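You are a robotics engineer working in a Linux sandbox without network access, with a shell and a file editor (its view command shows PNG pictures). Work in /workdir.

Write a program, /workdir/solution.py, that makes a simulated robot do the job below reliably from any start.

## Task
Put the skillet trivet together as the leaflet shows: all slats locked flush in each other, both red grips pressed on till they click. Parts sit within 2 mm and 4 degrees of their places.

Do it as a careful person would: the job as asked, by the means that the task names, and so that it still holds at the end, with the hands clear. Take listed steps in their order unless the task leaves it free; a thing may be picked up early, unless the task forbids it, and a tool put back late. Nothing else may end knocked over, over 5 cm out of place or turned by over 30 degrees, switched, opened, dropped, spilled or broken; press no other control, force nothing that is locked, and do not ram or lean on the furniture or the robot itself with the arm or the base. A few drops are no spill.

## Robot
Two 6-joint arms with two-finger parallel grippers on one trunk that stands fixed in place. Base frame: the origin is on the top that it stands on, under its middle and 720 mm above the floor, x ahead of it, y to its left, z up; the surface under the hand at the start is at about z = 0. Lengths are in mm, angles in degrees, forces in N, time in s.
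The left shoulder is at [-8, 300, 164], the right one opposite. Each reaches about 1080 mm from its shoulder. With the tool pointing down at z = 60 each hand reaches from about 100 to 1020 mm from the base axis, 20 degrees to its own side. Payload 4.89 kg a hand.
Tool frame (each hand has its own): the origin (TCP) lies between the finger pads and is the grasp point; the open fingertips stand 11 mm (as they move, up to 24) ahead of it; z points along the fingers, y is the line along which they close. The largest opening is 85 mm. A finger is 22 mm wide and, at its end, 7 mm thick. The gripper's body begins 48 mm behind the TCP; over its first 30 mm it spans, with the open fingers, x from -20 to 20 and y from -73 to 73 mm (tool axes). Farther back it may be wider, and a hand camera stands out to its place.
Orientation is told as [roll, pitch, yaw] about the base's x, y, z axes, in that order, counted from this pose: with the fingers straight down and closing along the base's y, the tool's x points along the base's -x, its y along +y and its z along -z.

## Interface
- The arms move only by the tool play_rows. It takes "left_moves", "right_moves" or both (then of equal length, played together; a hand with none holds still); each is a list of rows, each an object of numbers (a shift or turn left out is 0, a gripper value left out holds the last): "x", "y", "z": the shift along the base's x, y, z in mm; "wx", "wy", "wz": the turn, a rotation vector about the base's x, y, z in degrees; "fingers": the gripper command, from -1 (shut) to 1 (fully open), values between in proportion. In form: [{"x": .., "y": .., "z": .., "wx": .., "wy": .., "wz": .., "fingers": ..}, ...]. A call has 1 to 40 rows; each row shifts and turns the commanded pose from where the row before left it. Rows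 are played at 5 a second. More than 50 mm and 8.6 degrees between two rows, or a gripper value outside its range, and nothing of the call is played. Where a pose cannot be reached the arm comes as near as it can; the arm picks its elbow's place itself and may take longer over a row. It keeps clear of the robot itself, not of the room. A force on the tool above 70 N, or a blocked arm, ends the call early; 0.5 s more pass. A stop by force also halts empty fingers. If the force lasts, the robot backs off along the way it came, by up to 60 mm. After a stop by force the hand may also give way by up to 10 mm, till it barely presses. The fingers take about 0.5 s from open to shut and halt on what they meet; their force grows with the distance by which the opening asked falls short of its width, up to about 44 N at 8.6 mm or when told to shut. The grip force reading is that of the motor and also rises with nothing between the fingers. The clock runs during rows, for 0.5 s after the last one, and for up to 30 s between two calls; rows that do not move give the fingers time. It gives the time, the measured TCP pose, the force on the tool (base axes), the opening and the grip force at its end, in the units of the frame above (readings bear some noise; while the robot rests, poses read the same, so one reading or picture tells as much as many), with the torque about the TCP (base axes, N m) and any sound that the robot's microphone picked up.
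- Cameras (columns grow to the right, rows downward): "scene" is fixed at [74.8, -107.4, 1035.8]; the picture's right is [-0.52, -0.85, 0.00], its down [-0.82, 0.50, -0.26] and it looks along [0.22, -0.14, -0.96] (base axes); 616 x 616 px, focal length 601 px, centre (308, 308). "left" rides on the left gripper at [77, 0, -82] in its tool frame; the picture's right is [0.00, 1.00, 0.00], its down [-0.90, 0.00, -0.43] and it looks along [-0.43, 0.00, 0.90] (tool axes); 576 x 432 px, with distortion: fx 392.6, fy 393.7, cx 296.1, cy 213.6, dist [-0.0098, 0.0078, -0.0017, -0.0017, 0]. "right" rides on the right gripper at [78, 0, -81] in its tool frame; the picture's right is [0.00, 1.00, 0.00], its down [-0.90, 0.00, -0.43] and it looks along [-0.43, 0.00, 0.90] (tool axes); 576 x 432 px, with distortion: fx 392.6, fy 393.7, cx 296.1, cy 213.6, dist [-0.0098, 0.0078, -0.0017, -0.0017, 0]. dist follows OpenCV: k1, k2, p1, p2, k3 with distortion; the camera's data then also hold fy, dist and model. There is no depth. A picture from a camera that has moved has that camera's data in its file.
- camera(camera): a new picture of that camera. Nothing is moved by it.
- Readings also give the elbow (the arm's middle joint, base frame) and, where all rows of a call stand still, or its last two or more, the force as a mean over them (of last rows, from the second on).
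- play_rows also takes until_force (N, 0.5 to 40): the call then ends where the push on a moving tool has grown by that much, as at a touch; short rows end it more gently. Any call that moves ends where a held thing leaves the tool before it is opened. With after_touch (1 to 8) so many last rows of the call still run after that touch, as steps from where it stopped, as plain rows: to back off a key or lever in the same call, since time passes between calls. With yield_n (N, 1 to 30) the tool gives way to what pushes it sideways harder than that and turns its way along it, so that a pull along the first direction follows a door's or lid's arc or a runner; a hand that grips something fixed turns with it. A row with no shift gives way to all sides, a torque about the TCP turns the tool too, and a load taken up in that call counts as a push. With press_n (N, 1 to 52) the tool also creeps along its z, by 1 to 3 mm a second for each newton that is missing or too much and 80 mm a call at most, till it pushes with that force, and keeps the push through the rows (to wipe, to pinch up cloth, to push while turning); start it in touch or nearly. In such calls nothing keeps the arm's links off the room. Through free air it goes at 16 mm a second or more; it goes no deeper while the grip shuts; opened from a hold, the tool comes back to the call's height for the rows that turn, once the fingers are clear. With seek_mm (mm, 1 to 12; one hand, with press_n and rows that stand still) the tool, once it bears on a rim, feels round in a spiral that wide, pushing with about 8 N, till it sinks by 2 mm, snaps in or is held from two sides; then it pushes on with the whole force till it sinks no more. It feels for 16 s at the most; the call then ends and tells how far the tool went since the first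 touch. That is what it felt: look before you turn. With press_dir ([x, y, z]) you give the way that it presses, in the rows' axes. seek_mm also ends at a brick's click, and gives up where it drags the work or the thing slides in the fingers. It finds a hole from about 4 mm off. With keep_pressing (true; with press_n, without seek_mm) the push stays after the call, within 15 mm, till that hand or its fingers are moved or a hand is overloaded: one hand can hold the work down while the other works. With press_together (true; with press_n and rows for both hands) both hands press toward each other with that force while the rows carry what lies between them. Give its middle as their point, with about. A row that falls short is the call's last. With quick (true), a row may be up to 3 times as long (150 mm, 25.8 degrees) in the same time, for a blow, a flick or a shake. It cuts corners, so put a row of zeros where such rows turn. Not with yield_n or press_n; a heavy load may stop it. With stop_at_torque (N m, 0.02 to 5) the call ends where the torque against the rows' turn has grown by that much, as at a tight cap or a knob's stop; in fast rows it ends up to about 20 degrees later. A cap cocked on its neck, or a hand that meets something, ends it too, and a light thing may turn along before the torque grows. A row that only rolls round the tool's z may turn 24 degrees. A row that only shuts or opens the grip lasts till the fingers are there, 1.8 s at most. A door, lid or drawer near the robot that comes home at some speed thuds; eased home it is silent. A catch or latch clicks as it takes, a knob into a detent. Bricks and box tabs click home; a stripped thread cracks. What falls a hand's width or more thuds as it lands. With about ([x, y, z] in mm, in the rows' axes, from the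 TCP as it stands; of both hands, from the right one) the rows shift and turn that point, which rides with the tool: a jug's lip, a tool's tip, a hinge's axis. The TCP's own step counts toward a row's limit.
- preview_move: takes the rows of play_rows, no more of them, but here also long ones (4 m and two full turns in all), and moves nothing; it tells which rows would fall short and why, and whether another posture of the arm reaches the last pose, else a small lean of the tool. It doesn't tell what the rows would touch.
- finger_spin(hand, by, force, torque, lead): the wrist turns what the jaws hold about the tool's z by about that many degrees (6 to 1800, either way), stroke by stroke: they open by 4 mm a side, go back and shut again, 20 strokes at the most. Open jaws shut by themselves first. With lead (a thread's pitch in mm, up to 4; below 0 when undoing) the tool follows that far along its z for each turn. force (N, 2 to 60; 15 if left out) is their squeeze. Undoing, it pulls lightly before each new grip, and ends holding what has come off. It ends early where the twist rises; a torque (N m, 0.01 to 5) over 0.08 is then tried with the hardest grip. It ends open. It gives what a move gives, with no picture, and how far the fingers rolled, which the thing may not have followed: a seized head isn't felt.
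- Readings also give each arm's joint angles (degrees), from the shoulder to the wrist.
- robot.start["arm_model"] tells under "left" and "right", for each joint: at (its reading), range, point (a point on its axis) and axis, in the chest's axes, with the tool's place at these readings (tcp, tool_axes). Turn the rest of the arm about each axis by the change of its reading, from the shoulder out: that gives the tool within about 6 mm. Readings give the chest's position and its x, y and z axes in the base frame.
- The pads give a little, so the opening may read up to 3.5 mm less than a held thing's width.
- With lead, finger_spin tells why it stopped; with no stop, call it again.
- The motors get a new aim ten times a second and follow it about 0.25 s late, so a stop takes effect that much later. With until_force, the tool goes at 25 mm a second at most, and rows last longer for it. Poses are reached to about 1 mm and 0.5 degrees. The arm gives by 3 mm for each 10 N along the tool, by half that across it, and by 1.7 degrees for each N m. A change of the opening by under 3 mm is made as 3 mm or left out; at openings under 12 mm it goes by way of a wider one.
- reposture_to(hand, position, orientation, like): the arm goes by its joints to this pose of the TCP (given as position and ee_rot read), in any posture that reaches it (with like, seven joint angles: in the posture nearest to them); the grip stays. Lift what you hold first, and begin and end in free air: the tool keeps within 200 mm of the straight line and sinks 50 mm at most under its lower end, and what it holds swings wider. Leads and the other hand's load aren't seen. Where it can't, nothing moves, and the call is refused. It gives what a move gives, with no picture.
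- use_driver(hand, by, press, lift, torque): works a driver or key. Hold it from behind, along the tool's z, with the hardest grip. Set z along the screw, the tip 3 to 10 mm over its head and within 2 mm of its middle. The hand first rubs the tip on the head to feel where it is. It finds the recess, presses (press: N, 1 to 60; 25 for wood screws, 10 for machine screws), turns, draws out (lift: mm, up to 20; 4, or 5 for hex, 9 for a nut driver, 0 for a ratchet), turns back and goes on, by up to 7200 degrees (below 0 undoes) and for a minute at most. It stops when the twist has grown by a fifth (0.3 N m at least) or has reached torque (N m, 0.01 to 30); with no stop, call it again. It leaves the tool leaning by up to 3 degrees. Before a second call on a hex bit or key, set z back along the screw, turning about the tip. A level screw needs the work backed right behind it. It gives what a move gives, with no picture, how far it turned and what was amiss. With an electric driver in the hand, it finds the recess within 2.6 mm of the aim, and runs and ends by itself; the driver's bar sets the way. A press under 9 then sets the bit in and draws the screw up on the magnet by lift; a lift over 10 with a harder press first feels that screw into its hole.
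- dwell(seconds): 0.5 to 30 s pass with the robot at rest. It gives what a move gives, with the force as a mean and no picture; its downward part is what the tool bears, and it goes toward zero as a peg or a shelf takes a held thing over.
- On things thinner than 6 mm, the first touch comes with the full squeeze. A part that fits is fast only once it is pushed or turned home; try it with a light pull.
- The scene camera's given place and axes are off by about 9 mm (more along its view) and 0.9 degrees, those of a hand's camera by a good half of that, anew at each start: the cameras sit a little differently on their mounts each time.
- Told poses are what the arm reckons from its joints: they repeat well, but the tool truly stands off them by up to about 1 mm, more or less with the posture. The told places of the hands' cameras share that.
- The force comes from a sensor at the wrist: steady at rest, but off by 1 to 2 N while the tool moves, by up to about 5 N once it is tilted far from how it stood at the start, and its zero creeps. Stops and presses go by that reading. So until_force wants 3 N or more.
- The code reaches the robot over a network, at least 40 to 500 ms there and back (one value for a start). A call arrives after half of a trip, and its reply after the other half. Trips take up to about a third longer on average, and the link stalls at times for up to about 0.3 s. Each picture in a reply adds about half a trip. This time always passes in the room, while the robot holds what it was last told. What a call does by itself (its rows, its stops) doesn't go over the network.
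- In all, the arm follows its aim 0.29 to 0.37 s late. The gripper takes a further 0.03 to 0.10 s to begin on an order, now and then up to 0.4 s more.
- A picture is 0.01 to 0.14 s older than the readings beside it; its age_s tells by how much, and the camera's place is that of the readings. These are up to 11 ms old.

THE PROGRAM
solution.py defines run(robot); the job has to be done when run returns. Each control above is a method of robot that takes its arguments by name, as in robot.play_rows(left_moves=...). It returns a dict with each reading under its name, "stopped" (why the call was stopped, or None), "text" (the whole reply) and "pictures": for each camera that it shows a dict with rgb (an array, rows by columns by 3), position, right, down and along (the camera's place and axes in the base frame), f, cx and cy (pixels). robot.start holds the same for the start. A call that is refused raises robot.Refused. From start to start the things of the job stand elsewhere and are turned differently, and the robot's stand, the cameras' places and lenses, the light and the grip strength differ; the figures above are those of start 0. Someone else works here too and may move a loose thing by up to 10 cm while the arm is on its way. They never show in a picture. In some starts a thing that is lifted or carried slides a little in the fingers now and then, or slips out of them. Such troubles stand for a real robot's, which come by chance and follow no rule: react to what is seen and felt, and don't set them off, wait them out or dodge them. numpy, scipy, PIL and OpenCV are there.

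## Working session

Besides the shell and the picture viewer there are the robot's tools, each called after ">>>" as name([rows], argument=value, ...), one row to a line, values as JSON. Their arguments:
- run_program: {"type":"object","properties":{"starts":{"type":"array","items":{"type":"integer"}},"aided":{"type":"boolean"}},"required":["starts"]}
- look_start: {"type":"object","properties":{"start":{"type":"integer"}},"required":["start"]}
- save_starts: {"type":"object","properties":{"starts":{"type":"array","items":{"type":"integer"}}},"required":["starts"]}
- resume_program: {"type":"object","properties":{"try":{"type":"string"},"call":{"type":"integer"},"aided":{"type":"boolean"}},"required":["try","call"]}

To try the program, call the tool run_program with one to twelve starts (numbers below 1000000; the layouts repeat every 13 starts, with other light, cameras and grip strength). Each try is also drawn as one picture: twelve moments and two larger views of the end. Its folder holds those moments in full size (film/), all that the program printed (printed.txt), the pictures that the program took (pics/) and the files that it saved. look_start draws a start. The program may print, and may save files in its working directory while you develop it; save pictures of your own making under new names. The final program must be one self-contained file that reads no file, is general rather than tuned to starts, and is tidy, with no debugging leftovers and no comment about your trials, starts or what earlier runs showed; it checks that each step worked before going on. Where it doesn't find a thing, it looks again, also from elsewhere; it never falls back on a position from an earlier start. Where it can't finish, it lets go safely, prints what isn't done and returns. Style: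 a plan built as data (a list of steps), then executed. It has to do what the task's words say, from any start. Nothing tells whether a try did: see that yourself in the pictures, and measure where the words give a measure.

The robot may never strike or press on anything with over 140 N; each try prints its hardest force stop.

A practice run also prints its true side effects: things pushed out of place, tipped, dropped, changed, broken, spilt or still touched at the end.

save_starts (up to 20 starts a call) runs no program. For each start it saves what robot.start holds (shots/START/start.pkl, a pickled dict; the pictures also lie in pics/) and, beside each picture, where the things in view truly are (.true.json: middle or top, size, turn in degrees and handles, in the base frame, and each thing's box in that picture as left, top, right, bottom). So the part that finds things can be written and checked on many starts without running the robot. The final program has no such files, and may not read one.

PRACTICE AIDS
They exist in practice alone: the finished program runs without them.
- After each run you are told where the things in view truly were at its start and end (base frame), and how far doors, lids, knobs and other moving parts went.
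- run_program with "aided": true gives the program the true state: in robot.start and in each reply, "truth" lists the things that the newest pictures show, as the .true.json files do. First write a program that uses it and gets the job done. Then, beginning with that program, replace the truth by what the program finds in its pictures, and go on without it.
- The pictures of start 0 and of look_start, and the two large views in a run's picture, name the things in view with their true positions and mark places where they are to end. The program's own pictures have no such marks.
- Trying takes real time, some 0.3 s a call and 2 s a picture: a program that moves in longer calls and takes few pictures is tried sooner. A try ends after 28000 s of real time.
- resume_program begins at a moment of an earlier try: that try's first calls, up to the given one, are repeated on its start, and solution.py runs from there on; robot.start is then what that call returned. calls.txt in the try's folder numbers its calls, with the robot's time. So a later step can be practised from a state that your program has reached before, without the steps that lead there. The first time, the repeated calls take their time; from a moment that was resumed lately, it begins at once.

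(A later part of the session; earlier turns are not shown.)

```bash
cd /workdir; cat dev/src/72_room.py dev/src/76_planner.py
```

```text
# ---------------------------------------------------------------- the free space

CELL = 10.0
ROOM_LOW = np.array([-400.0, -1100.0, 0.0])
ROOM_CELLS = (140, 220, 44)
TALLEST = 270.0         # taken for what may stand where no picture shows the table
CLUTTER = 30.0          # no part is higher, loose or seated
BASE_SWEEP = 300.0      # nothing tall stands this near to an arm's base
MAST = ((np.array([0.0, 0.0, 0.0]), np.array([0.0, 0.0, 40.0]), 62.0),
        (np.array([0.0, 0.0, 60.0]), np.array([-153.0, 0.0, 740.0]), 35.0),
        (np.array([-153.0, 0.0, 740.0]), np.array([-178.0, 0.0, 920.0]), 60.0))
BEHIND_MAST = np.array([[-300.0, -150.0], [-300.0, 150.0]])


class Room:
    """The space that is known to be free: between the walls, and above what stands on the table."""

    def __init__(self, arms):
        self.voxels = ROOM_LOW + CELL * np.moveaxis(np.indices(ROOM_CELLS), 0, -1)
        self.ground = self.voxels[:, :, 0]
        self.height = np.full(ROOM_CELLS[:2], TALLEST)
        self.outline = BEHIND_MAST
        around = np.radians(np.arange(0, 360, 30))
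        for arm in arms:
            self.height[norm(self.ground[..., :2] - arm.shoulder[:2]) < BASE_SWEEP] = CLUTTER
            centres, radii = arm.spheres()
            self.widen(centres[:, None, :2] + (radii[:, None, None] + 12) * np.c_[np.cos(around), np.sin(around)])
        self.measure()

    def widen(self, points):
        """Takes these points to lie within the walls, and with them all that lies between."""
        hull = ConvexHull(np.r_[self.outline, points.reshape(-1, 2)])
        self.outline, self.walls = hull.points[hull.vertices], hull.equations

    def inside(self, points):
        """How far the points lie within the known walls."""
        return -(points[..., :2] @ self.walls[:, :2].T + self.walls[:, 2]).max(-1)

    @staticmethod
    def in_sight(view, mask, points):
        sight = unit(points - view.eye)
        return (sight[..., 2] < -0.6) & (sample(mask, view.project(points)) > 0.99)

    def see_table(self, view):
        table = cv2.erode(view.table, np.ones((21, 21), np.uint8))
        self.widen(self.ground[self.in_sight(view, table, self.ground)][:, :2])

    def carve(self, view, things):
        """Frees the space through which the view shows the table or one of the things."""
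        known = np.zeros_like(view.table)
        for thing in things:
            for body in [place(thing.pose, outline) for outline in plate_outline(10)] if thing.kind == PLATE else [
                    thing.corners(10)]:
                view.paint(known, body, 1)
        free = cv2.morphologyEx(np.maximum(view.table, known), cv2.MORPH_CLOSE, np.ones((5, 5), np.uint8))
        free = cv2.morphologyEx(free * view.clear, cv2.MORPH_OPEN, np.ones((25, 25), np.uint8))
        levels = self.voxels[..., 2]
        doubtful = (levels < self.height[..., None]) & (norm(self.ground - view.eye) < 800)[..., None]
        doubtful[doubtful] = self.in_sight(view, free, self.voxels[doubtful])
        self.height = np.minimum(self.height, np.where(doubtful, levels, TALLEST).min(-1))
        self.distances = None

    def measure(self):
        height = np.where(self.height > CLUTTER, self.height, -1)
        self.distances = CELL * (ndimage.distance_transform_edt(self.voxels[..., 2] > height[..., None]) - 0.5)

    def headroom(self, centres, radii):
        """The least gap between spheres (n, m, 3) and what stands on the table."""
        if self.distances is None:
            self.measure()
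        cells = np.moveaxis((centres - ROOM_LOW) / CELL, -1, 0)
        return (ndimage.map_coordinates(self.distances, cells, order=1, mode="nearest") - radii).min(1)

    def elbow_room(self, centres, radii):
        """The least gap between spheres (n, m, 3) and the walls or the robot's mast."""
        gaps = [segment_distance(centres, start[None], stop[None]) - radius for start, stop, radius in MAST]
        return (np.min(gaps + [self.inside(centres)], axis=0) - radii).min(1)

    def bare(self, points):
        """Whether the table was seen at all of these points."""
        cells = np.rint((points[:, :2] - ROOM_LOW[:2]) / CELL).astype(int)
        return not self.height[tuple(np.clip(cells, 0, np.subtract(ROOM_CELLS[:2], 1)).T)].any()
# ---------------------------------------------------------------- ways through the free space

TIPS = 10               # so many of the hand's spheres may dip in between the parts
SAFE_HEIGHT = 340.0     # of the TCP, above all that stands on the table
ARM_MARGIN = 32.0       # between the two arms
FOOT_MARGIN = 26.0      # between a hand with its load and the foot of either arm


def effort(arm, starts, goals):
    """About how many rows it takes from each start to each goal."""
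    starts, goals = np.reshape(starts, (-1, 4, 4)), np.reshape(goals, (-1, 4, 4))
    turns = np.abs(arm.links(starts).angles[:, None] - arm.links(goals).angles)[..., [0, 4, 5]].max(-1)
    return np.hypot(norm(starts[:, None, :3, 3] - goals[:, :3, 3]) / FAST, turns / ROW_TURN)


class Planner:
    """Moves either arm clear of the room, of itself and of the other arm."""

    def __init__(self, arms, room):
        self.arms, self.room = arms, room
        self.random = np.random.default_rng(0)

    def other(self, arm):
        return self.arms[1 - self.arms.index(arm)]

    def clearance(self, arm, tools, gap, load=None, dip_under=None):
        """By how many mm each tool pose keeps its margins; the other arm counts with its base alone.

        With dip_under, the fingertips alone may go under that height.
        """
        links = arm.links(tools)
        own = hand_spheres(gap)
        spheres = own if load is None else np.r_[own, solid_spheres(load)]
        hand, radii = place_each(tools, spheres[:, :3]), spheres[:, 3]
        margins = np.repeat((27, 8, 22), (len(own) - 2, 2, len(spheres) - len(own)))    # gripper, camera, load
        lowest = hand[..., 2] - radii
        wrists, outer = links.spheres(WRIST_LINKS), links.spheres(OUTER_LINKS)
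        other = self.other(arm).links(self.other(arm).tool)
        return np.min([
            links.slack,
            lowest.min(1) - CLUTTER - 2 if dip_under is None else lowest[:, TIPS:len(own)].min(1) - dip_under - 2,
            links.clearance(hand, radii + margins, TRUNK_LINKS),
            links.clearance(hand[:, len(own) - 2:], radii[len(own) - 2:], ["forearm"]) - 8,
            *(base.clearance(hand, radii, ["foot"]) - FOOT_MARGIN for base in (links, other)),
            links.clearance(*wrists, TRUNK_LINKS) - 15,
            other.clearance(hand, radii, ["column"]) - 17, other.clearance(*outer, BASE_LINKS) - 35,
            self.room.headroom(hand, radii) - 4, self.room.headroom(*wrists) - 15,
            self.room.elbow_room(hand, radii) - 10, self.room.elbow_room(*outer) - 10], axis=0)

    @staticmethod
    def apart(arm, tools, centres, radii):
        """By how many mm the arm at each tool pose keeps its margin to the given spheres of the other arm."""
        hand = hand_spheres(arm.gap)[TIPS - 2:]
        hand = hand if arm.load is None else np.r_[hand, solid_spheres(arm.load)]
        gaps = cdist(place_each(tools, hand[:, :3]).reshape(-1, 3), centres) - radii
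        gaps = (gaps.min(1).reshape(len(tools), -1) - hand[:, 3]).min(1)
        return np.minimum(gaps, arm.links(tools).clearance(centres[None], radii, MOVING_LINKS)) - ARM_MARGIN

    def stopovers(self, arm, start, goal, count=70):
        """Poses by way of which the arm might get round what lies between start and goal."""
        ends = np.array([start, goal])
        picks = ends[self.random.integers(2, size=count)]
        low = ends[:, 2, 3].min()
        positions = picks[:, :3, 3] + self.random.normal(size=(count, 3)) * self.random.uniform(20, 220, (count, 1))
        positions[:, 2] = self.random.choice([low + 10, low + 10, low + 80, SAFE_HEIGHT], count)
        angles = tool_angles(picks)
        angles[:, 2] += self.random.normal(0, 45, count)
        if arm.load is None:
            angles[:, :2] *= self.random.uniform(size=(count, 1))
        raised = [shift(z=height - end[2, 3]) @ end for end in ends
                  for height in (ends[:, 2, 3].max(), low + 90, SAFE_HEIGHT) if height > end[2, 3]]
        return np.r_[np.reshape(raised, (-1, 4, 4)), tool_poses(positions, angles), np.array(arm.trail)]

    def route(self, arm, goal, round_other):
        """Stops from where the arm stands to goal with a free way between each two, or None."""
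        start, rival = arm.tool, self.other(arm).spheres(names=MOVING_LINKS)

        def margins(tools):
            margin = self.clearance(arm, tools, arm.gap, arm.load)
            return np.minimum(margin, self.apart(arm, tools, *rival)) if round_other else margin

        @lru_cache(None)
        def free(a, b):
            poses = arm.blend(stops[a], stops[b], 25.0)
            near_end = cdist(poses[:, :3, 3], stops[:2, :3, 3]) < 120
            return (margins(poses) > (near_end * shortfall).min(1) - 2).all()

        stops = np.array([start, goal])
        shortfall = np.clip(margins(stops), (-np.inf, -8), 0)
        if free(0, 1):
            return stops
        more = self.stopovers(arm, start, goal)
        stops = np.r_[stops, more[margins(more) > 0]]
        climb = np.maximum(stops[:, 2, 3] - stops[:2, 2, 3].min(), 0) / (30 if arm.load is None else 8)
        cost = effort(arm, stops, stops) + climb + 4
        for _ in range(300):
            before = dijkstra(cost, indices=0, return_predecessors=True)[1]
            if before[1] < 0:
                break
            path = [1]
            while path[0]:
                path.insert(0, before[path[0]])
            legs = sorted(zip(path, path[1:]), key=min)
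            blocked = next((leg for leg in legs if not free(*leg)), None)
            if blocked is None:
                return stops[path]
            cost[blocked] = cost[blocked[::-1]] = np.inf
        return None

    @staticmethod
    def follow(arm, stops):
        """Goes along the stops for as long as the robot agrees, and tells whether it got to the last."""
        for stop in stops[1:]:
            if not arm.reaches(stop):
                return False
            arm.move(stop)
            arm.trail.append(stop)
        return True

    def thread(self, arm, goal):
        """Takes the arm to goal round the other one as that stands, and tells whether it could."""
        stops = self.route(arm, goal, round_other=True)
        return stops is not None and self.follow(arm, stops)

    def park(self, arm, other_tools):
        """Parks the arm high up on its own side, clear of the other arm at these poses; tells whether it could."""
        bearing, radius, twist, height = np.array(list(product(
            range(-130, 131, 10), range(300, 701, 80), (-60, 0, 60), SAFE_HEIGHT + np.array([40, 160, 280])))).T
        offset = arm.tool[:2, 3] - arm.shoulder[:2]
        yaw = tool_angles(arm.tool)[2] + bearing - np.degrees(np.arctan2(offset[1], offset[0])) + twist
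        rests = tool_poses(np.c_[arm.shoulder[0] + radius * np.cos(np.radians(bearing)),
                                 arm.shoulder[1] + radius * np.sin(np.radians(bearing)), height],
                           np.c_[0 * yaw, 0 * yaw, yaw])
        free = self.clearance(arm, rests, arm.gap, arm.load) > 0
        rests, sectors = rests[free], bearing[free] // 35
        gaps = self.apart(arm, rests, *self.other(arm).spheres(other_tools, MOVING_LINKS))
        crossing = np.maximum(100 - np.sign(arm.shoulder[1]) * rests[:, 1, 3], 0)
        cost = effort(arm, arm.tool, rests)[0] - np.minimum(gaps, 150) / 15 + rests[:, 2, 3] / 40 + crossing / 12
        order = [k for k in cost.argsort() if gaps[k] > 0]
        best_of_each = sorted(np.unique(sectors[order], return_index=True)[1])
        return any(self.thread(arm, rests[order[k]]) for k in best_of_each[:5])

    def part_arms(self):
        """Parks both arms clear of each other."""
        waiting = [arm for arm in self.arms if not self.park(arm, self.other(arm).tool[None])]
        for arm in waiting:
            self.park(arm, self.other(arm).tool[None])

    def make_room(self, arm, tools):
        """Has the other arm keep clear of this one at these poses, and tells whether it does."""
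        other = self.other(arm)
        return self.apart(arm, tools, *other.spheres(names=MOVING_LINKS)).min() >= 0 or self.park(other, tools)

    def travel(self, arm, goal, then=()):
        """Takes the arm to goal if there is a way, with room for the poses that come then."""
        stops = self.route(arm, goal, round_other=False)
        if stops is None:
            return False
        target = np.array([goal, *then])
        if self.make_room(arm, np.concatenate([arm.blend(a, b)[1:] for a, b in zip(stops, stops[1:])] + [target])):
            return self.follow(arm, stops)
        return self.make_room(arm, target) and self.thread(arm, goal)
```

```bash
cd /workdir; cat dev/src/74_arm.py dev/src/80_scene.py
```

```text
# ---------------------------------------------------------------- one arm

ROWS_PER_CALL = 40
ROW_TURN = 8.0          # degrees
FAST, CARRYING, SLOW = 45.0, 30.0, 3.0      # mm for each row
FINEST_STEP = np.array([1.1, 1.1, 1.1, 0.5, 0.5, 0.5])
STILL = {"x": 0.0}
DOWNWARD = [0.0, 0.0, -1.0]


class Trouble(Exception):
    """Something went otherwise than planned."""


def step_between(before, after):
    """The shift and the rotation vector, in the base's axes, from one pose to another."""
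    return np.r_[(after - before)[:3, 3], pose_twist(after @ inverse(before))[3:]]


def as_row(step):
    return dict(zip(("x", "y", "z", "wx", "wy", "wz"), map(float, step)))


def solid_spheres(thing):
    """Rows of (x, y, z, radius) that fill a part."""
    along = np.linspace(9 - thing.half[0], thing.half[0] - 9, 2 + int(thing.half[0] / 9))
    return np.c_[place(thing.pose, np.c_[along, 0 * along, 0 * along]), 0 * along + thing.half[1:].max()]


class Arm:
    """One arm with its gripper and camera; readings is shared with the other arm."""

    def __init__(self, robot, hand, readings):
        self.robot, self.hand, self.readings = robot, hand, readings
        self.shoulder = np.add(readings["chest position"], readings["arm_model"][hand]["point"][0])
        self.mount = inverse(self.tool) @ camera_pose(readings["pictures"][hand])
        self.load = None        # the part in the fingers, in the tool frame
        self.trail = deque([self.tool], maxlen=12)

    @property
    def tool(self):
        return tool_poses([self.readings[self.hand + "_position"]], [self.readings[self.hand + "_ee_rot"]])[0]

    @property
    def gap(self):
        return round(float(np.clip(self.readings[self.hand + "_finger_gap"], 0, FULLY_OPEN)))

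    @property
    def dropped(self):
        return self.load is not None and self.gap < 2 * self.load.half[1] - 4

    def links(self, tools):
        return Linkage(self.shoulder, np.reshape(tools, (-1, 4, 4)))

    def spheres(self, tools=None, names=None):
        """Centres and radii that fill the hand and the named links at these tool poses, or as they stand."""
        tools = self.tool[None] if tools is None else tools
        centres, radii = self.links(tools).spheres(names)
        hand = hand_spheres(self.gap) if self.load is None else np.r_[hand_spheres(self.gap), solid_spheres(self.load)]
        centres = np.concatenate([centres, place_each(tools, hand[:, :3])], 1)
        return centres.reshape(-1, 3), np.tile(np.r_[radii, hand[:, 3]], len(tools))

    def blend(self, start, goal, step=FAST):
        """Tool poses from start to goal, swung round the arm's base and turned the way that the wrist can turn."""
        ends = np.array([start, goal])
        offsets = ends[:, :3, 3] - self.shoulder
        first, last = np.c_[np.degrees(np.arctan2(offsets[:, 1], offsets[:, 0])), norm(offsets[:, :2]), offsets[:, 2],
                            tool_angles(ends)]
        swing, *_, spin = -np.sign(self.shoulder[1]) * np.diff(self.links(ends).angles, axis=0)[0]
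        change = last - first
        change[[0, 5]] = (swing, swing - spin) + wrapped(change[[0, 5]] - (swing, swing - spin))
        length = norm(np.array([np.radians(change[0]) * max(first[1], last[1]), change[1], change[2]]))
        count = int(np.ceil(max(length / step, np.abs(change[3:]).sum() / ROW_TURN, 1)))
        stances = np.linspace(first, first + change, count + 1)
        bearing, radius, height = np.radians(stances[:, 0]), stances[:, 1], stances[:, 2]
        return tool_poses(self.shoulder + np.c_[radius * np.cos(bearing), radius * np.sin(bearing), height],
                          stances[:, 3:])

    def rows_to(self, goal, step):
        poses = self.blend(self.tool, goal, step)
        return [as_row(step_between(before, after)) for before, after in zip(poses, poses[1:])]

    def play(self, rows, **options):
        """Plays the rows, to their end or to the touch that was asked for."""
        for first in range(0, len(rows), ROWS_PER_CALL):
            reply = self.robot.play_rows(**{self.hand + "_moves": rows[first:first + ROWS_PER_CALL]}, **options)
            self.readings.update({name: value for name, value in reply.items() if name != "pictures"})
            self.readings["snapped"] |= any(line.startswith("heard") and ("snap" in line or "click" in line)
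                                            for line in reply["text"].splitlines())
            if self.dropped:
                raise Trouble(f"the {self.load.kind.name} slipped out of the {self.hand} hand")
            if reply["stopped"] and "as was asked" not in reply["stopped"] and "seek_mm" not in options:
                raise Trouble(reply["stopped"])
            if reply["stopped"]:
                break

    def move(self, goal, step=None):
        self.play(self.rows_to(goal, step or (FAST if self.load is None else CARRYING)) + [STILL])

    def reaches(self, goal):
        """Whether the robot itself would go to goal the way that move does."""
        rows = self.rows_to(goal, FAST)[:ROWS_PER_CALL]
        return "fall short" not in self.robot.preview_move(**{self.hand + "_moves": rows})["text"]

    def settle(self, goal):
        """Brings the tool as near to goal as the motors' finest steps allow."""
        for _ in range(4):
            error = step_between(self.tool, goal)
            steps = np.rint(0.9 * error / FINEST_STEP)
            if not steps.any():
                break
            if np.abs(steps).max() > 8:
                self.move(goal, CARRYING)
            else:
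                self.play([as_row(steps * FINEST_STEP), STILL])

    def feel(self, offset, force, step=SLOW):
        """Shifts the tool straight by offset, or till a touch."""
        count = int(np.ceil(max(norm(offset) / step, 1)))
        self.play([as_row(offset / count)] * count, until_force=force)

    def lower(self, height, force, step=SLOW):
        """Goes straight down to that TCP height or till a touch, and tells by how much it fell short."""
        self.feel((height - self.tool[2, 3]) * UP, force, step)
        return self.tool[2, 3] - height

    def find_way_down(self, height, force, allowed):
        """Goes down like lower, feeling round if it is held up early; tells whether it ends low enough."""
        if self.lower(height, force) > allowed:
            self.play([STILL, STILL], press_n=10, seek_mm=4, press_dir=DOWNWARD)
        return self.tool[2, 3] - height <= allowed

    def rise(self, height):
        """Goes straight up to that TCP height."""
        for _ in range(2):
            if height - self.tool[2, 3] > 2:
                self.move(shift(z=height - self.tool[2, 3]) @ self.tool, CARRYING)

    def grip(self, gap):
        if abs(gap - self.gap) > 1.5:
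            self.play([{"fingers": min(2 * gap / FULLY_OPEN - 1, 1.0)}, STILL, STILL])

    def held(self, tool):
        """The part in the fingers, if any, with the tool at that pose."""
        return [] if self.load is None else [self.load.at(tool @ self.load.pose)]

    def picture(self):
        return self.robot.camera(camera=self.hand)["pictures"][self.hand]
# ---------------------------------------------------------------- what the pictures have shown

RESTING = (0.6, 0.5, 0.3)       # spread of z, roll and pitch of a thing that lies flat, seen by a known camera
REARMOST = -80.0                # the table ends here, behind the arms


def levelled(thing):
    """The thing's pose as it lies flat on the table."""
    return level_pose(*thing.middle[:2], thing.half[2], heading(thing.pose))


@dataclass
class Hint:
    """What may be a part, and is worth a better look."""
    seen: np.ndarray
    guessed: np.ndarray
    weight: float = 1.0


class Scene:
    """The plate and the loose parts, kept up to date picture by picture."""

    def __init__(self, arms, room):
        self.arms, self.room = arms, room
        self.tracker = Tracker()
        self.plate = Thing(PLATE, shift(z=PLATE_TOP / 2))
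        self.parts = []
        self.lost = []              # parts that have gone astray, where they were last
        self.tints = dict.fromkeys(HANDS)
        self.hints = []             # of the newest picture

    @property
    def plate_known(self):
        return self.plate in self.tracker.cells

    @property
    def things(self):
        return [self.plate] * self.plate_known + self.parts

    def loose(self, kind):
        return [part for part in self.parts if part.kind == kind]

    def missing(self, kind):
        """How many parts of the kind aren't accounted for."""
        known = self.parts + self.plate.filled + [arm.load for arm in self.arms if arm.load is not None]
        return sum(slot.kind == kind for slot in SLOTS) - sum(part.kind == kind for part in known)

    def lose(self, thing):
        """Takes the thing off the map."""
        self.tracker.drop(thing)
        self.parts = [part for part in self.parts if part is not thing]
        if sum(part.kind == thing.kind for part in self.lost) < self.missing(thing.kind):
            self.lost.append(thing)

    def miss(self, part):
        """Counts the part as lost where it is, till it is seen or put on the map again."""
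        self.lost = [other for other in self.lost if other.kind != part.kind or norm(other.middle - part.middle) > 45]
        self.lost.append(part)

    def regain(self, part):
        """Strikes off the lost part that this one may be."""
        alike = sorted((other for other in self.lost if other.kind == part.kind),
                       key=lambda other: norm(other.middle - part.middle))
        if alike and (len(alike) > self.missing(part.kind) or norm(alike[0].middle - part.middle) < 160):
            self.lost.remove(alike[0])

    def add(self, part, spread=ANYWHERE):
        self.parts.append(part)
        self.tracker.put(part, spread)
        self.regain(part)

    def fill(self, slot):
        self.plate.filled.append(slot)
        self.regain(self.plate.seated(slot))

    def shoot(self, arm, tool=None):
        """Takes a picture; given a tool pose, only imagines one from there."""
        other = self.arms[1 - self.arms.index(arm)]
        return Shot(arm, other, arm.picture() if tool is None else arm.readings["pictures"][arm.hand], tool)

    def view(self, shot):
        margin = 4 + int(4 * self.tracker.mount_spread(shot.hand)[:2].max())
        return View(shot, self.tracker.correction(shot.hand), margin)

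    def develop(self, shot):
        view = self.view(shot)
        view.develop(self.tints[shot.hand])
        self.tints[shot.hand] = view.table_tint
        self.tracker.new_view()
        return view

    def seen(self, view, thing):
        """The thing's pose as this view has it."""
        return self.tracker.predict(view, thing)[0].pose

    def follow(self, view, thing, extra=()):
        """Looks for the thing where it should be, and forgets it if the table shows there instead."""
        expected, spread = self.tracker.predict(view, thing)
        others = [other for other in [*self.things, *extra] if other is not thing]
        result = fit(view, expected, spread + (0.5, 0.5, 0.2, 0.1, 0.1, 0.3), others,
                     reach=np.minimum(2.5 * spread[[0, 1, 2, 5]] + (3, 3, 0.5, 1.5), (30, 30, 20, 12)))
        if result.good and (thing.kind == PLATE or colour_of(view, result.thing) == thing.kind.colour):
            self.tracker.update(view, thing, result)
            return result
        top = expected.top()
        top = top[view.shows(top)]
        if len(top) > 4 and sample(view.table, view.project(top)).mean() > (0.1 if thing.kind == PLATE else 0.3):
            self.lose(thing)
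        return None

    def watch_plate(self, view, extra=()):
        """Measures the plate, wherever in the view it lies."""
        result = self.follow(view, self.plate, extra) if self.plate_known else None
        if result is None and (not self.plate_known or view.shows(self.plate.top()).mean() > 0.3):
            doubt = self.tracker.mount_spread(view.hand)
            spread = np.add(RESTING, (doubt[:3].max(), doubt[3:].max(), doubt[3:].max()))
            result = find_plate(view, self.plate, [*self.parts, *extra], spread)
            if result is not None:
                self.plate.pose = levelled(result.thing)
                self.tracker.put(self.plate)
                self.tracker.update(view, self.plate, result)
        return result

    def watch_parts(self, view, extra=()):
        """Measures the known parts and takes new ones in; returns the fits of those that the view shows."""
        fits = {part: self.follow(view, part, extra) for part in list(self.parts) if view.shows(part.top()).any()}
        fits = {part: result for part, result in fits.items() if result is not None}
        self.hints = []
        for streak in find_streaks(view, 16.0, [self.plate] * self.plate_known + [*fits, *extra]):
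            if streak.points()[:, 0].mean() < REARMOST or not on_table(view, streak):
                continue
            squarely = (unit(view.eye - streak.points())[:, 2].min() > 0.76
                        and not (self.lost and abs(sideways(view, streak.points())) >= OVERHEAD))
            result = identify(view, streak, [*fits, *extra], RESTING) if squarely else None
            if result is None:
                self.hints.append(Hint(streak.points(), streak.guessed_whole(view)))
            elif self.plate_known and self.plate.distance(result.thing.top() * (1, 1, 0)).min() < 1:
                continue
            elif not any(part.overlaps(result.thing) for part in fits):
                part = result.thing.at(levelled(result.thing))
                for stale in [other for other in self.parts if other.overlaps(part)]:
                    self.lose(stale)
                self.add(part)
                self.tracker.update(view, part, result)
                fits[part] = result
        return fits

    def watch(self, view, extra=()):
        """The fits of all things that the view shows."""
        result = self.watch_plate(view, extra)
        return {**({self.plate: result} if result else {}), **self.watch_parts(view, extra)}

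    def shows_seated(self, view, slot):
        """Whether the view shows the slot's part in its place."""
        part = Thing(slot.kind, self.seen(view, self.plate) @ slot_pose(slot))
        result = fit(view, part, (1.5, 1.0, 0.4, 0.3, 0.3, 0.7))
        off = pose_twist(inverse(part.pose) @ result.thing.pose)
        ends_there = result.ends_found > 0 and not result.ends_missing
        return result.good and ends_there and norm(off[:2]) < 2 and abs(off[5]) < 2
```

```bash
cd /workdir; cat dev/src/82_survey.py dev/src/84_strays.py dev/src/50_view.py
```

```text
# ---------------------------------------------------------------- looking round

WORK_RADIUS = 470.0     # the kit is laid out within this of its plate


class Survey:
    """Chooses where to look from, and looks."""

    def __init__(self, arms, planner, scene):
        self.arms, self.planner, self.scene, self.room = arms, planner, scene, scene.room
        self.random = np.random.default_rng(1)
        self.shots = []

    def viewpoints(self, arm, aims, heights):
        """Free tool poses whose camera points at the aims, each at some turn, lean and height."""
        count = len(aims)
        angles = np.c_[np.zeros(count), self.random.choice([0, 0, 12, 24], count), self.random.uniform(-180, 180, count)]
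        tools = tool_poses(np.c_[np.zeros((count, 2)), self.random.choice(heights, count)], angles)
        cameras = tools @ arm.mount
        sight = cameras[:, :3, 2] + 0.15 * cameras[:, :3, 1]
        hits = cameras[:, :3, 3] - sight * (cameras[:, 2, 3] / sight[:, 2])[:, None]
        tools[:, :2, 3] = aims[:, :2] - hits[:, :2]
        return tools[self.planner.clearance(arm, tools, arm.gap, arm.load) > 0]

    @staticmethod
    def quality(view, points):
        """How well a view shows each of the points, from 0 to 1."""
        return view.shows(points) * np.clip((unit(view.eye - points)[:, 2] - 0.72) / 0.12, 0, 1)

    def hint_quality(self, view, hint):
        overhead = np.clip((OVERHEAD - abs(sideways(view, hint.guessed))) / 0.1, 0, 1) if self.scene.lost else 1
        return self.quality(view, hint.guessed).mean() * overhead

    def go_and_shoot(self, arms, aims, heights, worth):
        """Takes a picture from the viewpoint whose view has the most worth for the effort, if any is in reach."""
        choices = []
        for arm in arms:
            tools = self.viewpoints(arm, aims, heights)[:120]
            for tool, rows in zip(tools, effort(arm, arm.tool, tools)[0] if len(tools) else []):
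                choices.append((worth(self.scene.view(self.scene.shoot(arm, tool))) / (1 + rows / 70), arm, tool))
        for _, arm, tool in sorted(choices, key=lambda choice: -choice[0])[:40:2]:
            if self.planner.travel(arm, tool):
                self.shots.append(self.scene.shoot(arm))
                return self.shots[-1]
        return None

    def scatter(self, points, spread, weights=None, count=400):
        picks = self.random.choice(len(points), count, p=None if weights is None else weights / weights.sum())
        return points[picks] + self.random.normal(0, spread, (count, 3)) * (1, 1, 0)

    def open_hints(self, hints):
        """The earlier hints and the newest picture's, each once, without those that a known part explains."""
        hints = list(hints)
        for hint in self.scene.hints:
            same = next((k for k, old in enumerate(hints) if np.median(cdist(hint.seen, old.guessed).min(1)) < 16), None)
            if same is None:
                hints.append(hint)
            elif np.ptp(hint.seen, axis=0).sum() > np.ptp(hints[same].seen, axis=0).sum():
                hints[same] = replace(hint, weight=hints[same].weight)
        return [hint for hint in hints if all(np.median(part.distance(hint.seen)) > 10 for part in self.scene.parts)]

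    def explore(self, centre, reach, take, done, looks):
        """Goes through the kept shots, then looks where hints lie or nothing was seen yet round centre, till done."""
        points = self.room.ground[::3, ::3].reshape(-1, 3)
        points = points[(norm(points - centre * (1, 1, 0)) < 1.5 * reach) & (points[:, 0] > REARMOST)]
        wanted = np.exp(-(norm(points - centre * (1, 1, 0)) / reach) ** 4)
        hints = []

        def worth(view):
            return wanted @ self.quality(view, points) + sum(
                100 * hint.weight * self.hint_quality(view, hint) ** 4 for hint in hints)

        def note(view, fading):
            wanted[:] *= 1 - 0.9 * self.quality(view, points)
            hints[:] = [hint for hint in self.open_hints(hints) if norm(hint.guessed - centre).min() < 1.4 * reach]
            for hint in hints:
                hint.weight *= 1 - 0.8 * self.hint_quality(view, hint) ** fading

        for shot in list(self.shots):
            note(take(shot), 8)
        for _ in range(looks):
            if done():
                break
            aims = [self.scatter(points, 50, wanted + 1e-3, 250)]
            aims += [self.scatter(hint.guessed[5:7], 70, count=int(60 * hint.weight) + 1) for hint in hints]
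            aims = self.random.permutation(np.concatenate(aims))
            shot = self.go_and_shoot(self.arms, aims, (SAFE_HEIGHT, SAFE_HEIGHT, 260), worth)
            if shot is not None:
                note(take(shot), 1)
        return done()

    def take_plate(self, shot):
        view = self.scene.develop(shot)
        self.room.see_table(view)
        self.scene.hints = []
        self.scene.watch_plate(view)
        return view

    def take_all(self, shot):
        view = self.scene.develop(shot)
        self.room.see_table(view)
        self.room.carve(view, [thing for thing, result in self.scene.watch(view).items() if result.support > 0.85])
        return view

    def find_plate(self):
        """Lifts both hands over all that stands on the table, and looks for the plate."""
        for arm in self.arms:
            arm.rise(SAFE_HEIGHT)
        self.shots = [self.scene.shoot(arm) for arm in self.arms]
        between = np.mean([arm.tool[:3, 3] for arm in self.arms], axis=0) * (0.65, 1, 0)
        if not self.explore(between, 330, self.take_plate, lambda: self.scene.plate_known, 14):
            raise Trouble("the plate is nowhere to be seen")

    def calibrate(self, arm):
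        """Looks at the plate from all round, till it is known how the camera sits on the hand."""
        headings = []

        def worth(view):
            rim = self.scene.plate.edges(view.eye).points
            novelty = min([abs(wrapped(heading(view.tool) - earlier)) for earlier in headings] + [120])
            return (view.shows(rim).mean() + self.quality(view, rim).mean()) ** 2 * (15 + novelty)

        for _ in range(7):
            aims = self.scatter(self.scene.plate.middle[None], 45)
            shot = self.go_and_shoot([arm], aims, (SAFE_HEIGHT, 250, 190), worth)
            if shot is None:
                continue
            view = self.scene.develop(shot)
            self.room.see_table(view)
            if self.scene.watch_plate(view):
                headings.append(heading(view.tool))
            if len(headings) >= 3 and self.scene.tracker.mount_spread(arm.hand)[:3].max() < 1.5:
                return
        raise Trouble(f"the {arm.hand} camera doesn't show the plate well enough")

    def look_aside(self, arm):
        """Looks at the table on the arm's own side, to learn how much room the walls leave it."""
        points = self.room.ground[::3, ::3].reshape(-1, 3)
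        points = points[(norm(points - arm.shoulder) < 620) & (points[:, 0] > -60)]
        for _ in range(2):
            points = points[self.room.inside(points) < -20]
            shot = len(points) > 30 and self.go_and_shoot(
                [arm], self.scatter(points, 250, count=1500), (SAFE_HEIGHT,),
                lambda view: self.room.in_sight(view, view.clear, points).sum())
            if not shot:
                break
            view = self.scene.develop(shot)
            self.room.see_table(view)
            points = points[~self.room.in_sight(view, view.clear, points)]

    def look_past_plate(self):
        """Looks back at the plate from far beyond it, to learn how much room the things behind it leave."""
        target = self.scene.plate.middle + (330, 0, 0)
        behind = target + np.array([(x, y, 0) for x in (-190, -150) for y in range(-200, 201, 50)])
        self.go_and_shoot(self.arms, self.scatter(behind.mean(0)[None], 50), (SAFE_HEIGHT,),
                          lambda view: view.shows(behind).mean() * np.exp(-(norm((view.eye - target)[:2]) / 130) ** 2))

    def search_all(self, found):
        """Looks all round the plate, and tells whether that brought what was sought."""
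        return self.explore(self.scene.plate.middle, WORK_RADIUS, self.take_all, found, 16)

    def find_parts(self):
        self.search_all(lambda: all(self.scene.missing(kind) <= 0 for kind in PART_KINDS))

    def search_near(self, last_place, found):
        """Looks afresh round a lost thing's last place, and tells whether that brought it."""
        self.shots = []
        return self.explore(last_place, 170, self.take_all, found, 4)

    def seek(self, last_place, found):
        """Looks for a thing unless it is found already, and tells whether it is then."""
        return found() or self.search_near(last_place, found) or self.search_all(found)

    def look_round(self, centre):
        """Looks through the space round centre that isn't yet known to be free."""
        for _ in range(2):
            near = norm(self.room.ground - centre * (1, 1, 0)) < 230
            columns = self.room.voxels[near][::3, 4::4]
            unknown = columns[columns[..., 2] < self.room.height[near][::3, None]]
            shot = len(unknown) and self.go_and_shoot(
                self.arms, self.scatter(centre[None], 130), (SAFE_HEIGHT,), lambda view: self.would_free(view, unknown))
            if shot:
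                self.take_all(shot)

    def would_free(self, view, points):
        """How many of the points the view would show before what may be the table."""
        behind = view.eye + (points - view.eye) * (view.eye[2] / (view.eye[2] - points[:, 2:]))
        return (self.room.in_sight(view, view.clear, points) & (self.room.inside(behind) > 0)).sum()

    def inspect(self, arms, points, heights):
        """A view that shows the points well."""
        shot = self.go_and_shoot(arms, self.scatter(points.mean(0)[None], 35, count=200), heights,
                                 lambda view: (view.shows(points).mean() + self.quality(view, points).mean()) ** 3)
        if shot is None:
            raise Trouble("no viewpoint can be reached")
        return self.scene.develop(shot)
# ---------------------------------------------------------------- finding a part that doesn't lie flat on the table

VOXEL = 4.0


def colour_votes(view, colour, scene):
    """1 where a pixel has that colour, -1 where not, and 0 where the robot or a known part of that colour shows."""
    plate = np.zeros_like(view.clear)
    view.paint(plate, place(scene.plate.pose, plate_outline(-8)[0]), 1)
    bare = view.warmth[plate * view.clear > 0]
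    warm = view.warmth > (np.percentile(bare, 15) + 0.2 if len(bare) > 2000 else 0.6)
    hue = {"red": view.yellow < -0.13, "dark": np.abs(view.yellow + 0.03) < 0.1, "pale": view.yellow > 0.068}[colour]
    votes = np.where(ndimage.binary_opening(warm & hue, np.ones((4, 4))), 1, -1).astype(np.float32)
    for block in (block for thing in scene.things for block in thing.blocks() if block.kind.colour == colour):
        view.paint(votes, block.corners(2.0), 0)
    return votes * view.clear


def rested(stray, scene):
    """The stray, raised and tilted as little as keeps it out of the table and of the known things."""
    lifts, tilts = np.array(list(product(range(17), range(-8, 9)))).T
    poses = np.array([shift(z=lift) @ stray.pose @ turn("y", tilt * 60 / stray.half[0])
                      for lift, tilt in zip(lifts, tilts)])
    underside = place_each(poses, np.linspace(2 - stray.half[0], stray.half[0] - 2, 50)[:, None] * (1, 0, 0)
                           - stray.half[2] * UP)
    gaps = np.min([underside[..., 2]] + [solid.distance(underside) for thing in scene.things
                                         for solid in thing.solids()], axis=(0, 2))
    return stray.at(poses[np.argmin(lifts ** 2 + 0.4 * tilts ** 2 + 300 * np.minimum(gaps + 0.5, 0) ** 2)])


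def locate(views, lost, reach, scene):
    """The lost part where the views together show its colour, at any height and slant, or None."""
    low = np.r_[lost.middle[:2] - reach, -12]
    voxels = low + VOXEL * np.moveaxis(np.indices((int(2 * reach / VOXEL),) * 2 + (22,)), 0, -1)
    votes = np.array([sample(colour_votes(view, lost.kind.colour, scene), view.project(voxels)) for view in views])
    evidence = (votes + np.minimum(votes, 0)).sum(0) / np.maximum(np.abs(votes).sum(0), 0.6 * len(views))
    points = voxels[(evidence > 0.4) & ((votes > 0.5).sum(0) > 1)]
    if len(points) < 10:
        return None
    length = lost.kind.size[0] - 8

    def bears_out(middles, ways):
        line = middles[:, None] + ways[:, None] * np.linspace(-length / 2, length / 2, 40)[:, None]
        return ndimage.map_coordinates(evidence, np.moveaxis((line - low) / VOXEL, -1, 0), order=1, cval=-1).mean(1)

    random = np.random.default_rng(3)
    first = points[random.integers(len(points), size=40000)]
    chords = points[random.integers(len(points), size=40000)] - first
    usable = (np.abs(norm(chords) - 0.65 * length) < 0.35 * length) & (np.abs(chords[:, 2]) < 0.45 * norm(chords))
    first, chords = first[usable][:6000], chords[usable][:6000]
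    if not len(first):
        return None
    middles = first + chords / 2 + unit(chords) * random.uniform(-0.5, 0.5, (len(first), 1)) * (length - norm(chords))[:, None]
    best = bears_out(middles, unit(chords)).argmax()
    middle, way = middles[best], unit(chords[best])
    for _ in range(3):
        body = points[segment_distance(points[None], *(middle + [[-0.5], [0.5]] * way * length)[:, None])[0] < 17]
        if len(body) < 10:
            return None
        way = np.linalg.svd(body - body.mean(0), full_matrices=False)[2][0]
        middles = body.mean(0) + np.outer(np.arange(-40, 41), way)
        middle = middles[ndimage.gaussian_filter1d(bears_out(middles, way[None]), 3).argmax()]
    if bears_out(middle[None], way[None])[0] < 0.3:
        return None
    slope = np.arcsin(way[2]) * (0.3 if lost.kind == GRIP else 1.0)
    pose = shift(*middle) @ turn("ZY", np.degrees([np.arctan2(way[1], way[0]), -slope]))
    return rested(Thing(lost.kind, pose, UPRIGHT if lost.kind == GRIP else ON_SIDE), scene)


def find_stray(survey, lost):
    """Finds the lost part from the survey's last shots and from more that show it from its sides."""
    scene = survey.scene
    views = [scene.develop(shot) for shot in survey.shots]
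    stray = views and locate(views, lost, 280, scene)
    for side in (-1, 1) if stray else ():
        def worth(view):
            aside = side * sideways(view, stray.top())
            return view.shows(stray.top()).mean() ** 2 * np.exp(-((aside - 0.55) / 0.25) ** 2)

        shot = survey.go_and_shoot(survey.arms, survey.scatter(stray.middle[None], 70), (180, 230), worth)
        views += [scene.develop(shot)] if shot else []
    return locate(views, stray, 150, scene) if stray else None
# ---------------------------------------------------------------- pictures

def camera_pose(picture):
    pose = shift(*picture["position"])
    left, _, right = np.linalg.svd(np.c_[picture["right"], picture["down"], picture["along"]])
    pose[:3, :3] = left @ right
    return pose


def sample(image, pixels, outside=0.0):
    """The image's values at sub-pixel places (..., 2)."""
    values = ndimage.map_coordinates(image, [pixels[..., 1].ravel(), pixels[..., 0].ravel()], order=1, cval=outside)
    return values.reshape(pixels.shape[:-1])


class Shot:
    """What a hand's camera was pointed at: the picture, its told pose, and the robot's shape just then."""

    def __init__(self, arm, other, picture, tool=None):
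        self.hand, self.picture = arm.hand, picture
        self.tool = arm.tool if tool is None else tool
        self.told = self.tool @ arm.mount
        between = box_corners((-16, -arm.gap, -90), (11, arm.gap, finger_reach(arm.gap))) * (1, 0.5, 1)
        self.boxes = [place(self.tool, box) for box in finger_boxes(arm.gap) + [between] * (arm.load is not None)]
        centres, radii = arm.links(self.tool).spheres(("foot", "column", "shoulder", "upper", "elbow", "forearm"))
        self.centres, self.radii = map(np.concatenate, zip((centres[0], radii), other.spheres()))


class View:
    """A shot through a corrected camera, with the channels in which the things stand out."""

    def __init__(self, shot, correction, margin):
        picture = shot.picture
        self.hand, self.told, self.tool = shot.hand, shot.told, shot.tool
        self.focal = np.array([picture["f"], picture.get("fy", picture["f"])])
        self.centre = np.array([picture["cx"], picture["cy"]])
        self.distortion = picture.get("dist", np.zeros(5))
        self.pose = self.told @ twist_pose(correction)
        self.eye = self.pose[:3, 3]
        self.rgb = np.asarray(picture["rgb"])
        self.mask_robot(shot.boxes, shot.centres, shot.radii, margin)

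    def depth(self, points):
        return (points - self.eye) @ self.pose[:3, 2]

    def project(self, points):
        own = (points - self.eye) @ self.pose[:3, :3]
        flat = np.clip(own[..., :2] / np.maximum(own[..., 2:], 1e-3), -4, 4)
        x, y = flat[..., 0], flat[..., 1]
        k1, k2, p1, p2, k3 = self.distortion
        r2 = np.minimum(x * x + y * y, 2.0)
        radial = 1 + r2 * (k1 + r2 * (k2 + r2 * k3))
        bent = np.stack([x * radial + 2 * p1 * x * y + p2 * (r2 + 2 * x * x),
                         y * radial + 2 * p2 * x * y + p1 * (r2 + 2 * y * y)], -1)
        return bent * self.focal + self.centre

    def paint(self, mask, corners, value):
        """Fills the outline of a convex body in mask."""
        if self.depth(corners).min() > 5:
            cv2.fillConvexPoly(mask, cv2.convexHull(self.project(corners).round().astype(np.int32)), value)

    def mask_robot(self, boxes, centres, radii, margin):
        """Leaves out the pixels that show the given boxes and spheres of the robot, and margin px more."""
        self.clear = np.ones(self.rgb.shape[:2], np.float32)
        for box in boxes:
            self.paint(self.clear, box, 0)
        around = np.radians(np.arange(0, 360, 30))[:, None, None]
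        sight = centres - self.eye
        first = unit(np.cross(sight, self.pose[:3, 0]))
        rings = centres + 1.1 * radii[:, None] * (np.cos(around) * first + np.sin(around) * np.cross(unit(sight), first))
        ahead = (self.depth(rings).min(0) > 5) & (norm(sight) > 1.5 * radii)
        for outline in self.project(rings[:, ahead]).round().astype(np.int32).transpose(1, 0, 2):
            cv2.fillConvexPoly(self.clear, outline.copy(), 0)
        self.clear = cv2.erode(self.clear, np.ones((2 * margin + 1, 2 * margin + 1), np.uint8))

    def develop(self, table_tint):
        """Works out the colour channels against the table's own blue, as it is seen here or was seen before."""
        self.table_tint = table_tint
        rgb = self.rgb.astype(np.float32)
        logs = np.log(cv2.GaussianBlur(rgb, (0, 0), 1.3) + 6)
        blue, green = logs[..., 2] - logs[..., 0], logs[..., 1] - logs[..., 0]
        lit = (self.clear > 0) & (logs[..., 1] > np.log(45))
        bluest = np.percentile(blue[lit], 90) if lit.any() else 0.0
        if self.table_tint is None or bluest > self.table_tint[0] - 0.12:
            table = lit & (np.abs(blue - bluest + 0.04) < 0.08)
            self.table_tint = (np.median(blue[table]), np.median(green[table])) if table.any() else (0.35, 0.2)
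        self.warmth = self.table_tint[0] - blue
        self.yellow = green - self.table_tint[1] + 0.55 * self.warmth
        self.light = logs[..., 1]
        self.yellow = np.where(self.light > np.log(238), np.maximum(self.yellow, 0.1), self.yellow)     # overexposed
        self.table = ((self.warmth < 0.2) & (self.light > np.log(30)) & (self.yellow < 0.15)
                      & (self.clear > 0)).astype(np.float32)
        r, g, b = np.moveaxis(cv2.GaussianBlur(rgb, (0, 0), 0.7), -1, 0)
        warm = r - b * np.exp(-self.table_tint[0])
        self.channels = [warm, -b, r - g * np.exp(0.35 - self.table_tint[1]), b, warm]

    def shows(self, points):
        return sample(self.clear, self.project(points)) > 0.99

    def from_above(self, images, height, step=2.0, radius=430.0):
        """The images as a map of the level plane at height, and the place of the map's first cell."""
        lean = self.pose[:2, 2] / max(-self.pose[2, 2], 0.5)
        radius = min(radius, 1.1 * (self.eye[2] - height) + 60)
        origin = self.eye[:2] + 0.8 * lean * (self.eye[2] - height) - radius
        cells = np.arange(0, 2 * radius, step)
        points = np.stack(np.meshgrid(origin[0] + cells, origin[1] + cells, [height], indexing="ij"), -1)[:, :, 0]
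        pixels = self.project(points).astype(np.float32)
        return [cv2.remap(image, pixels, None, cv2.INTER_LINEAR) for image in images], origin
```

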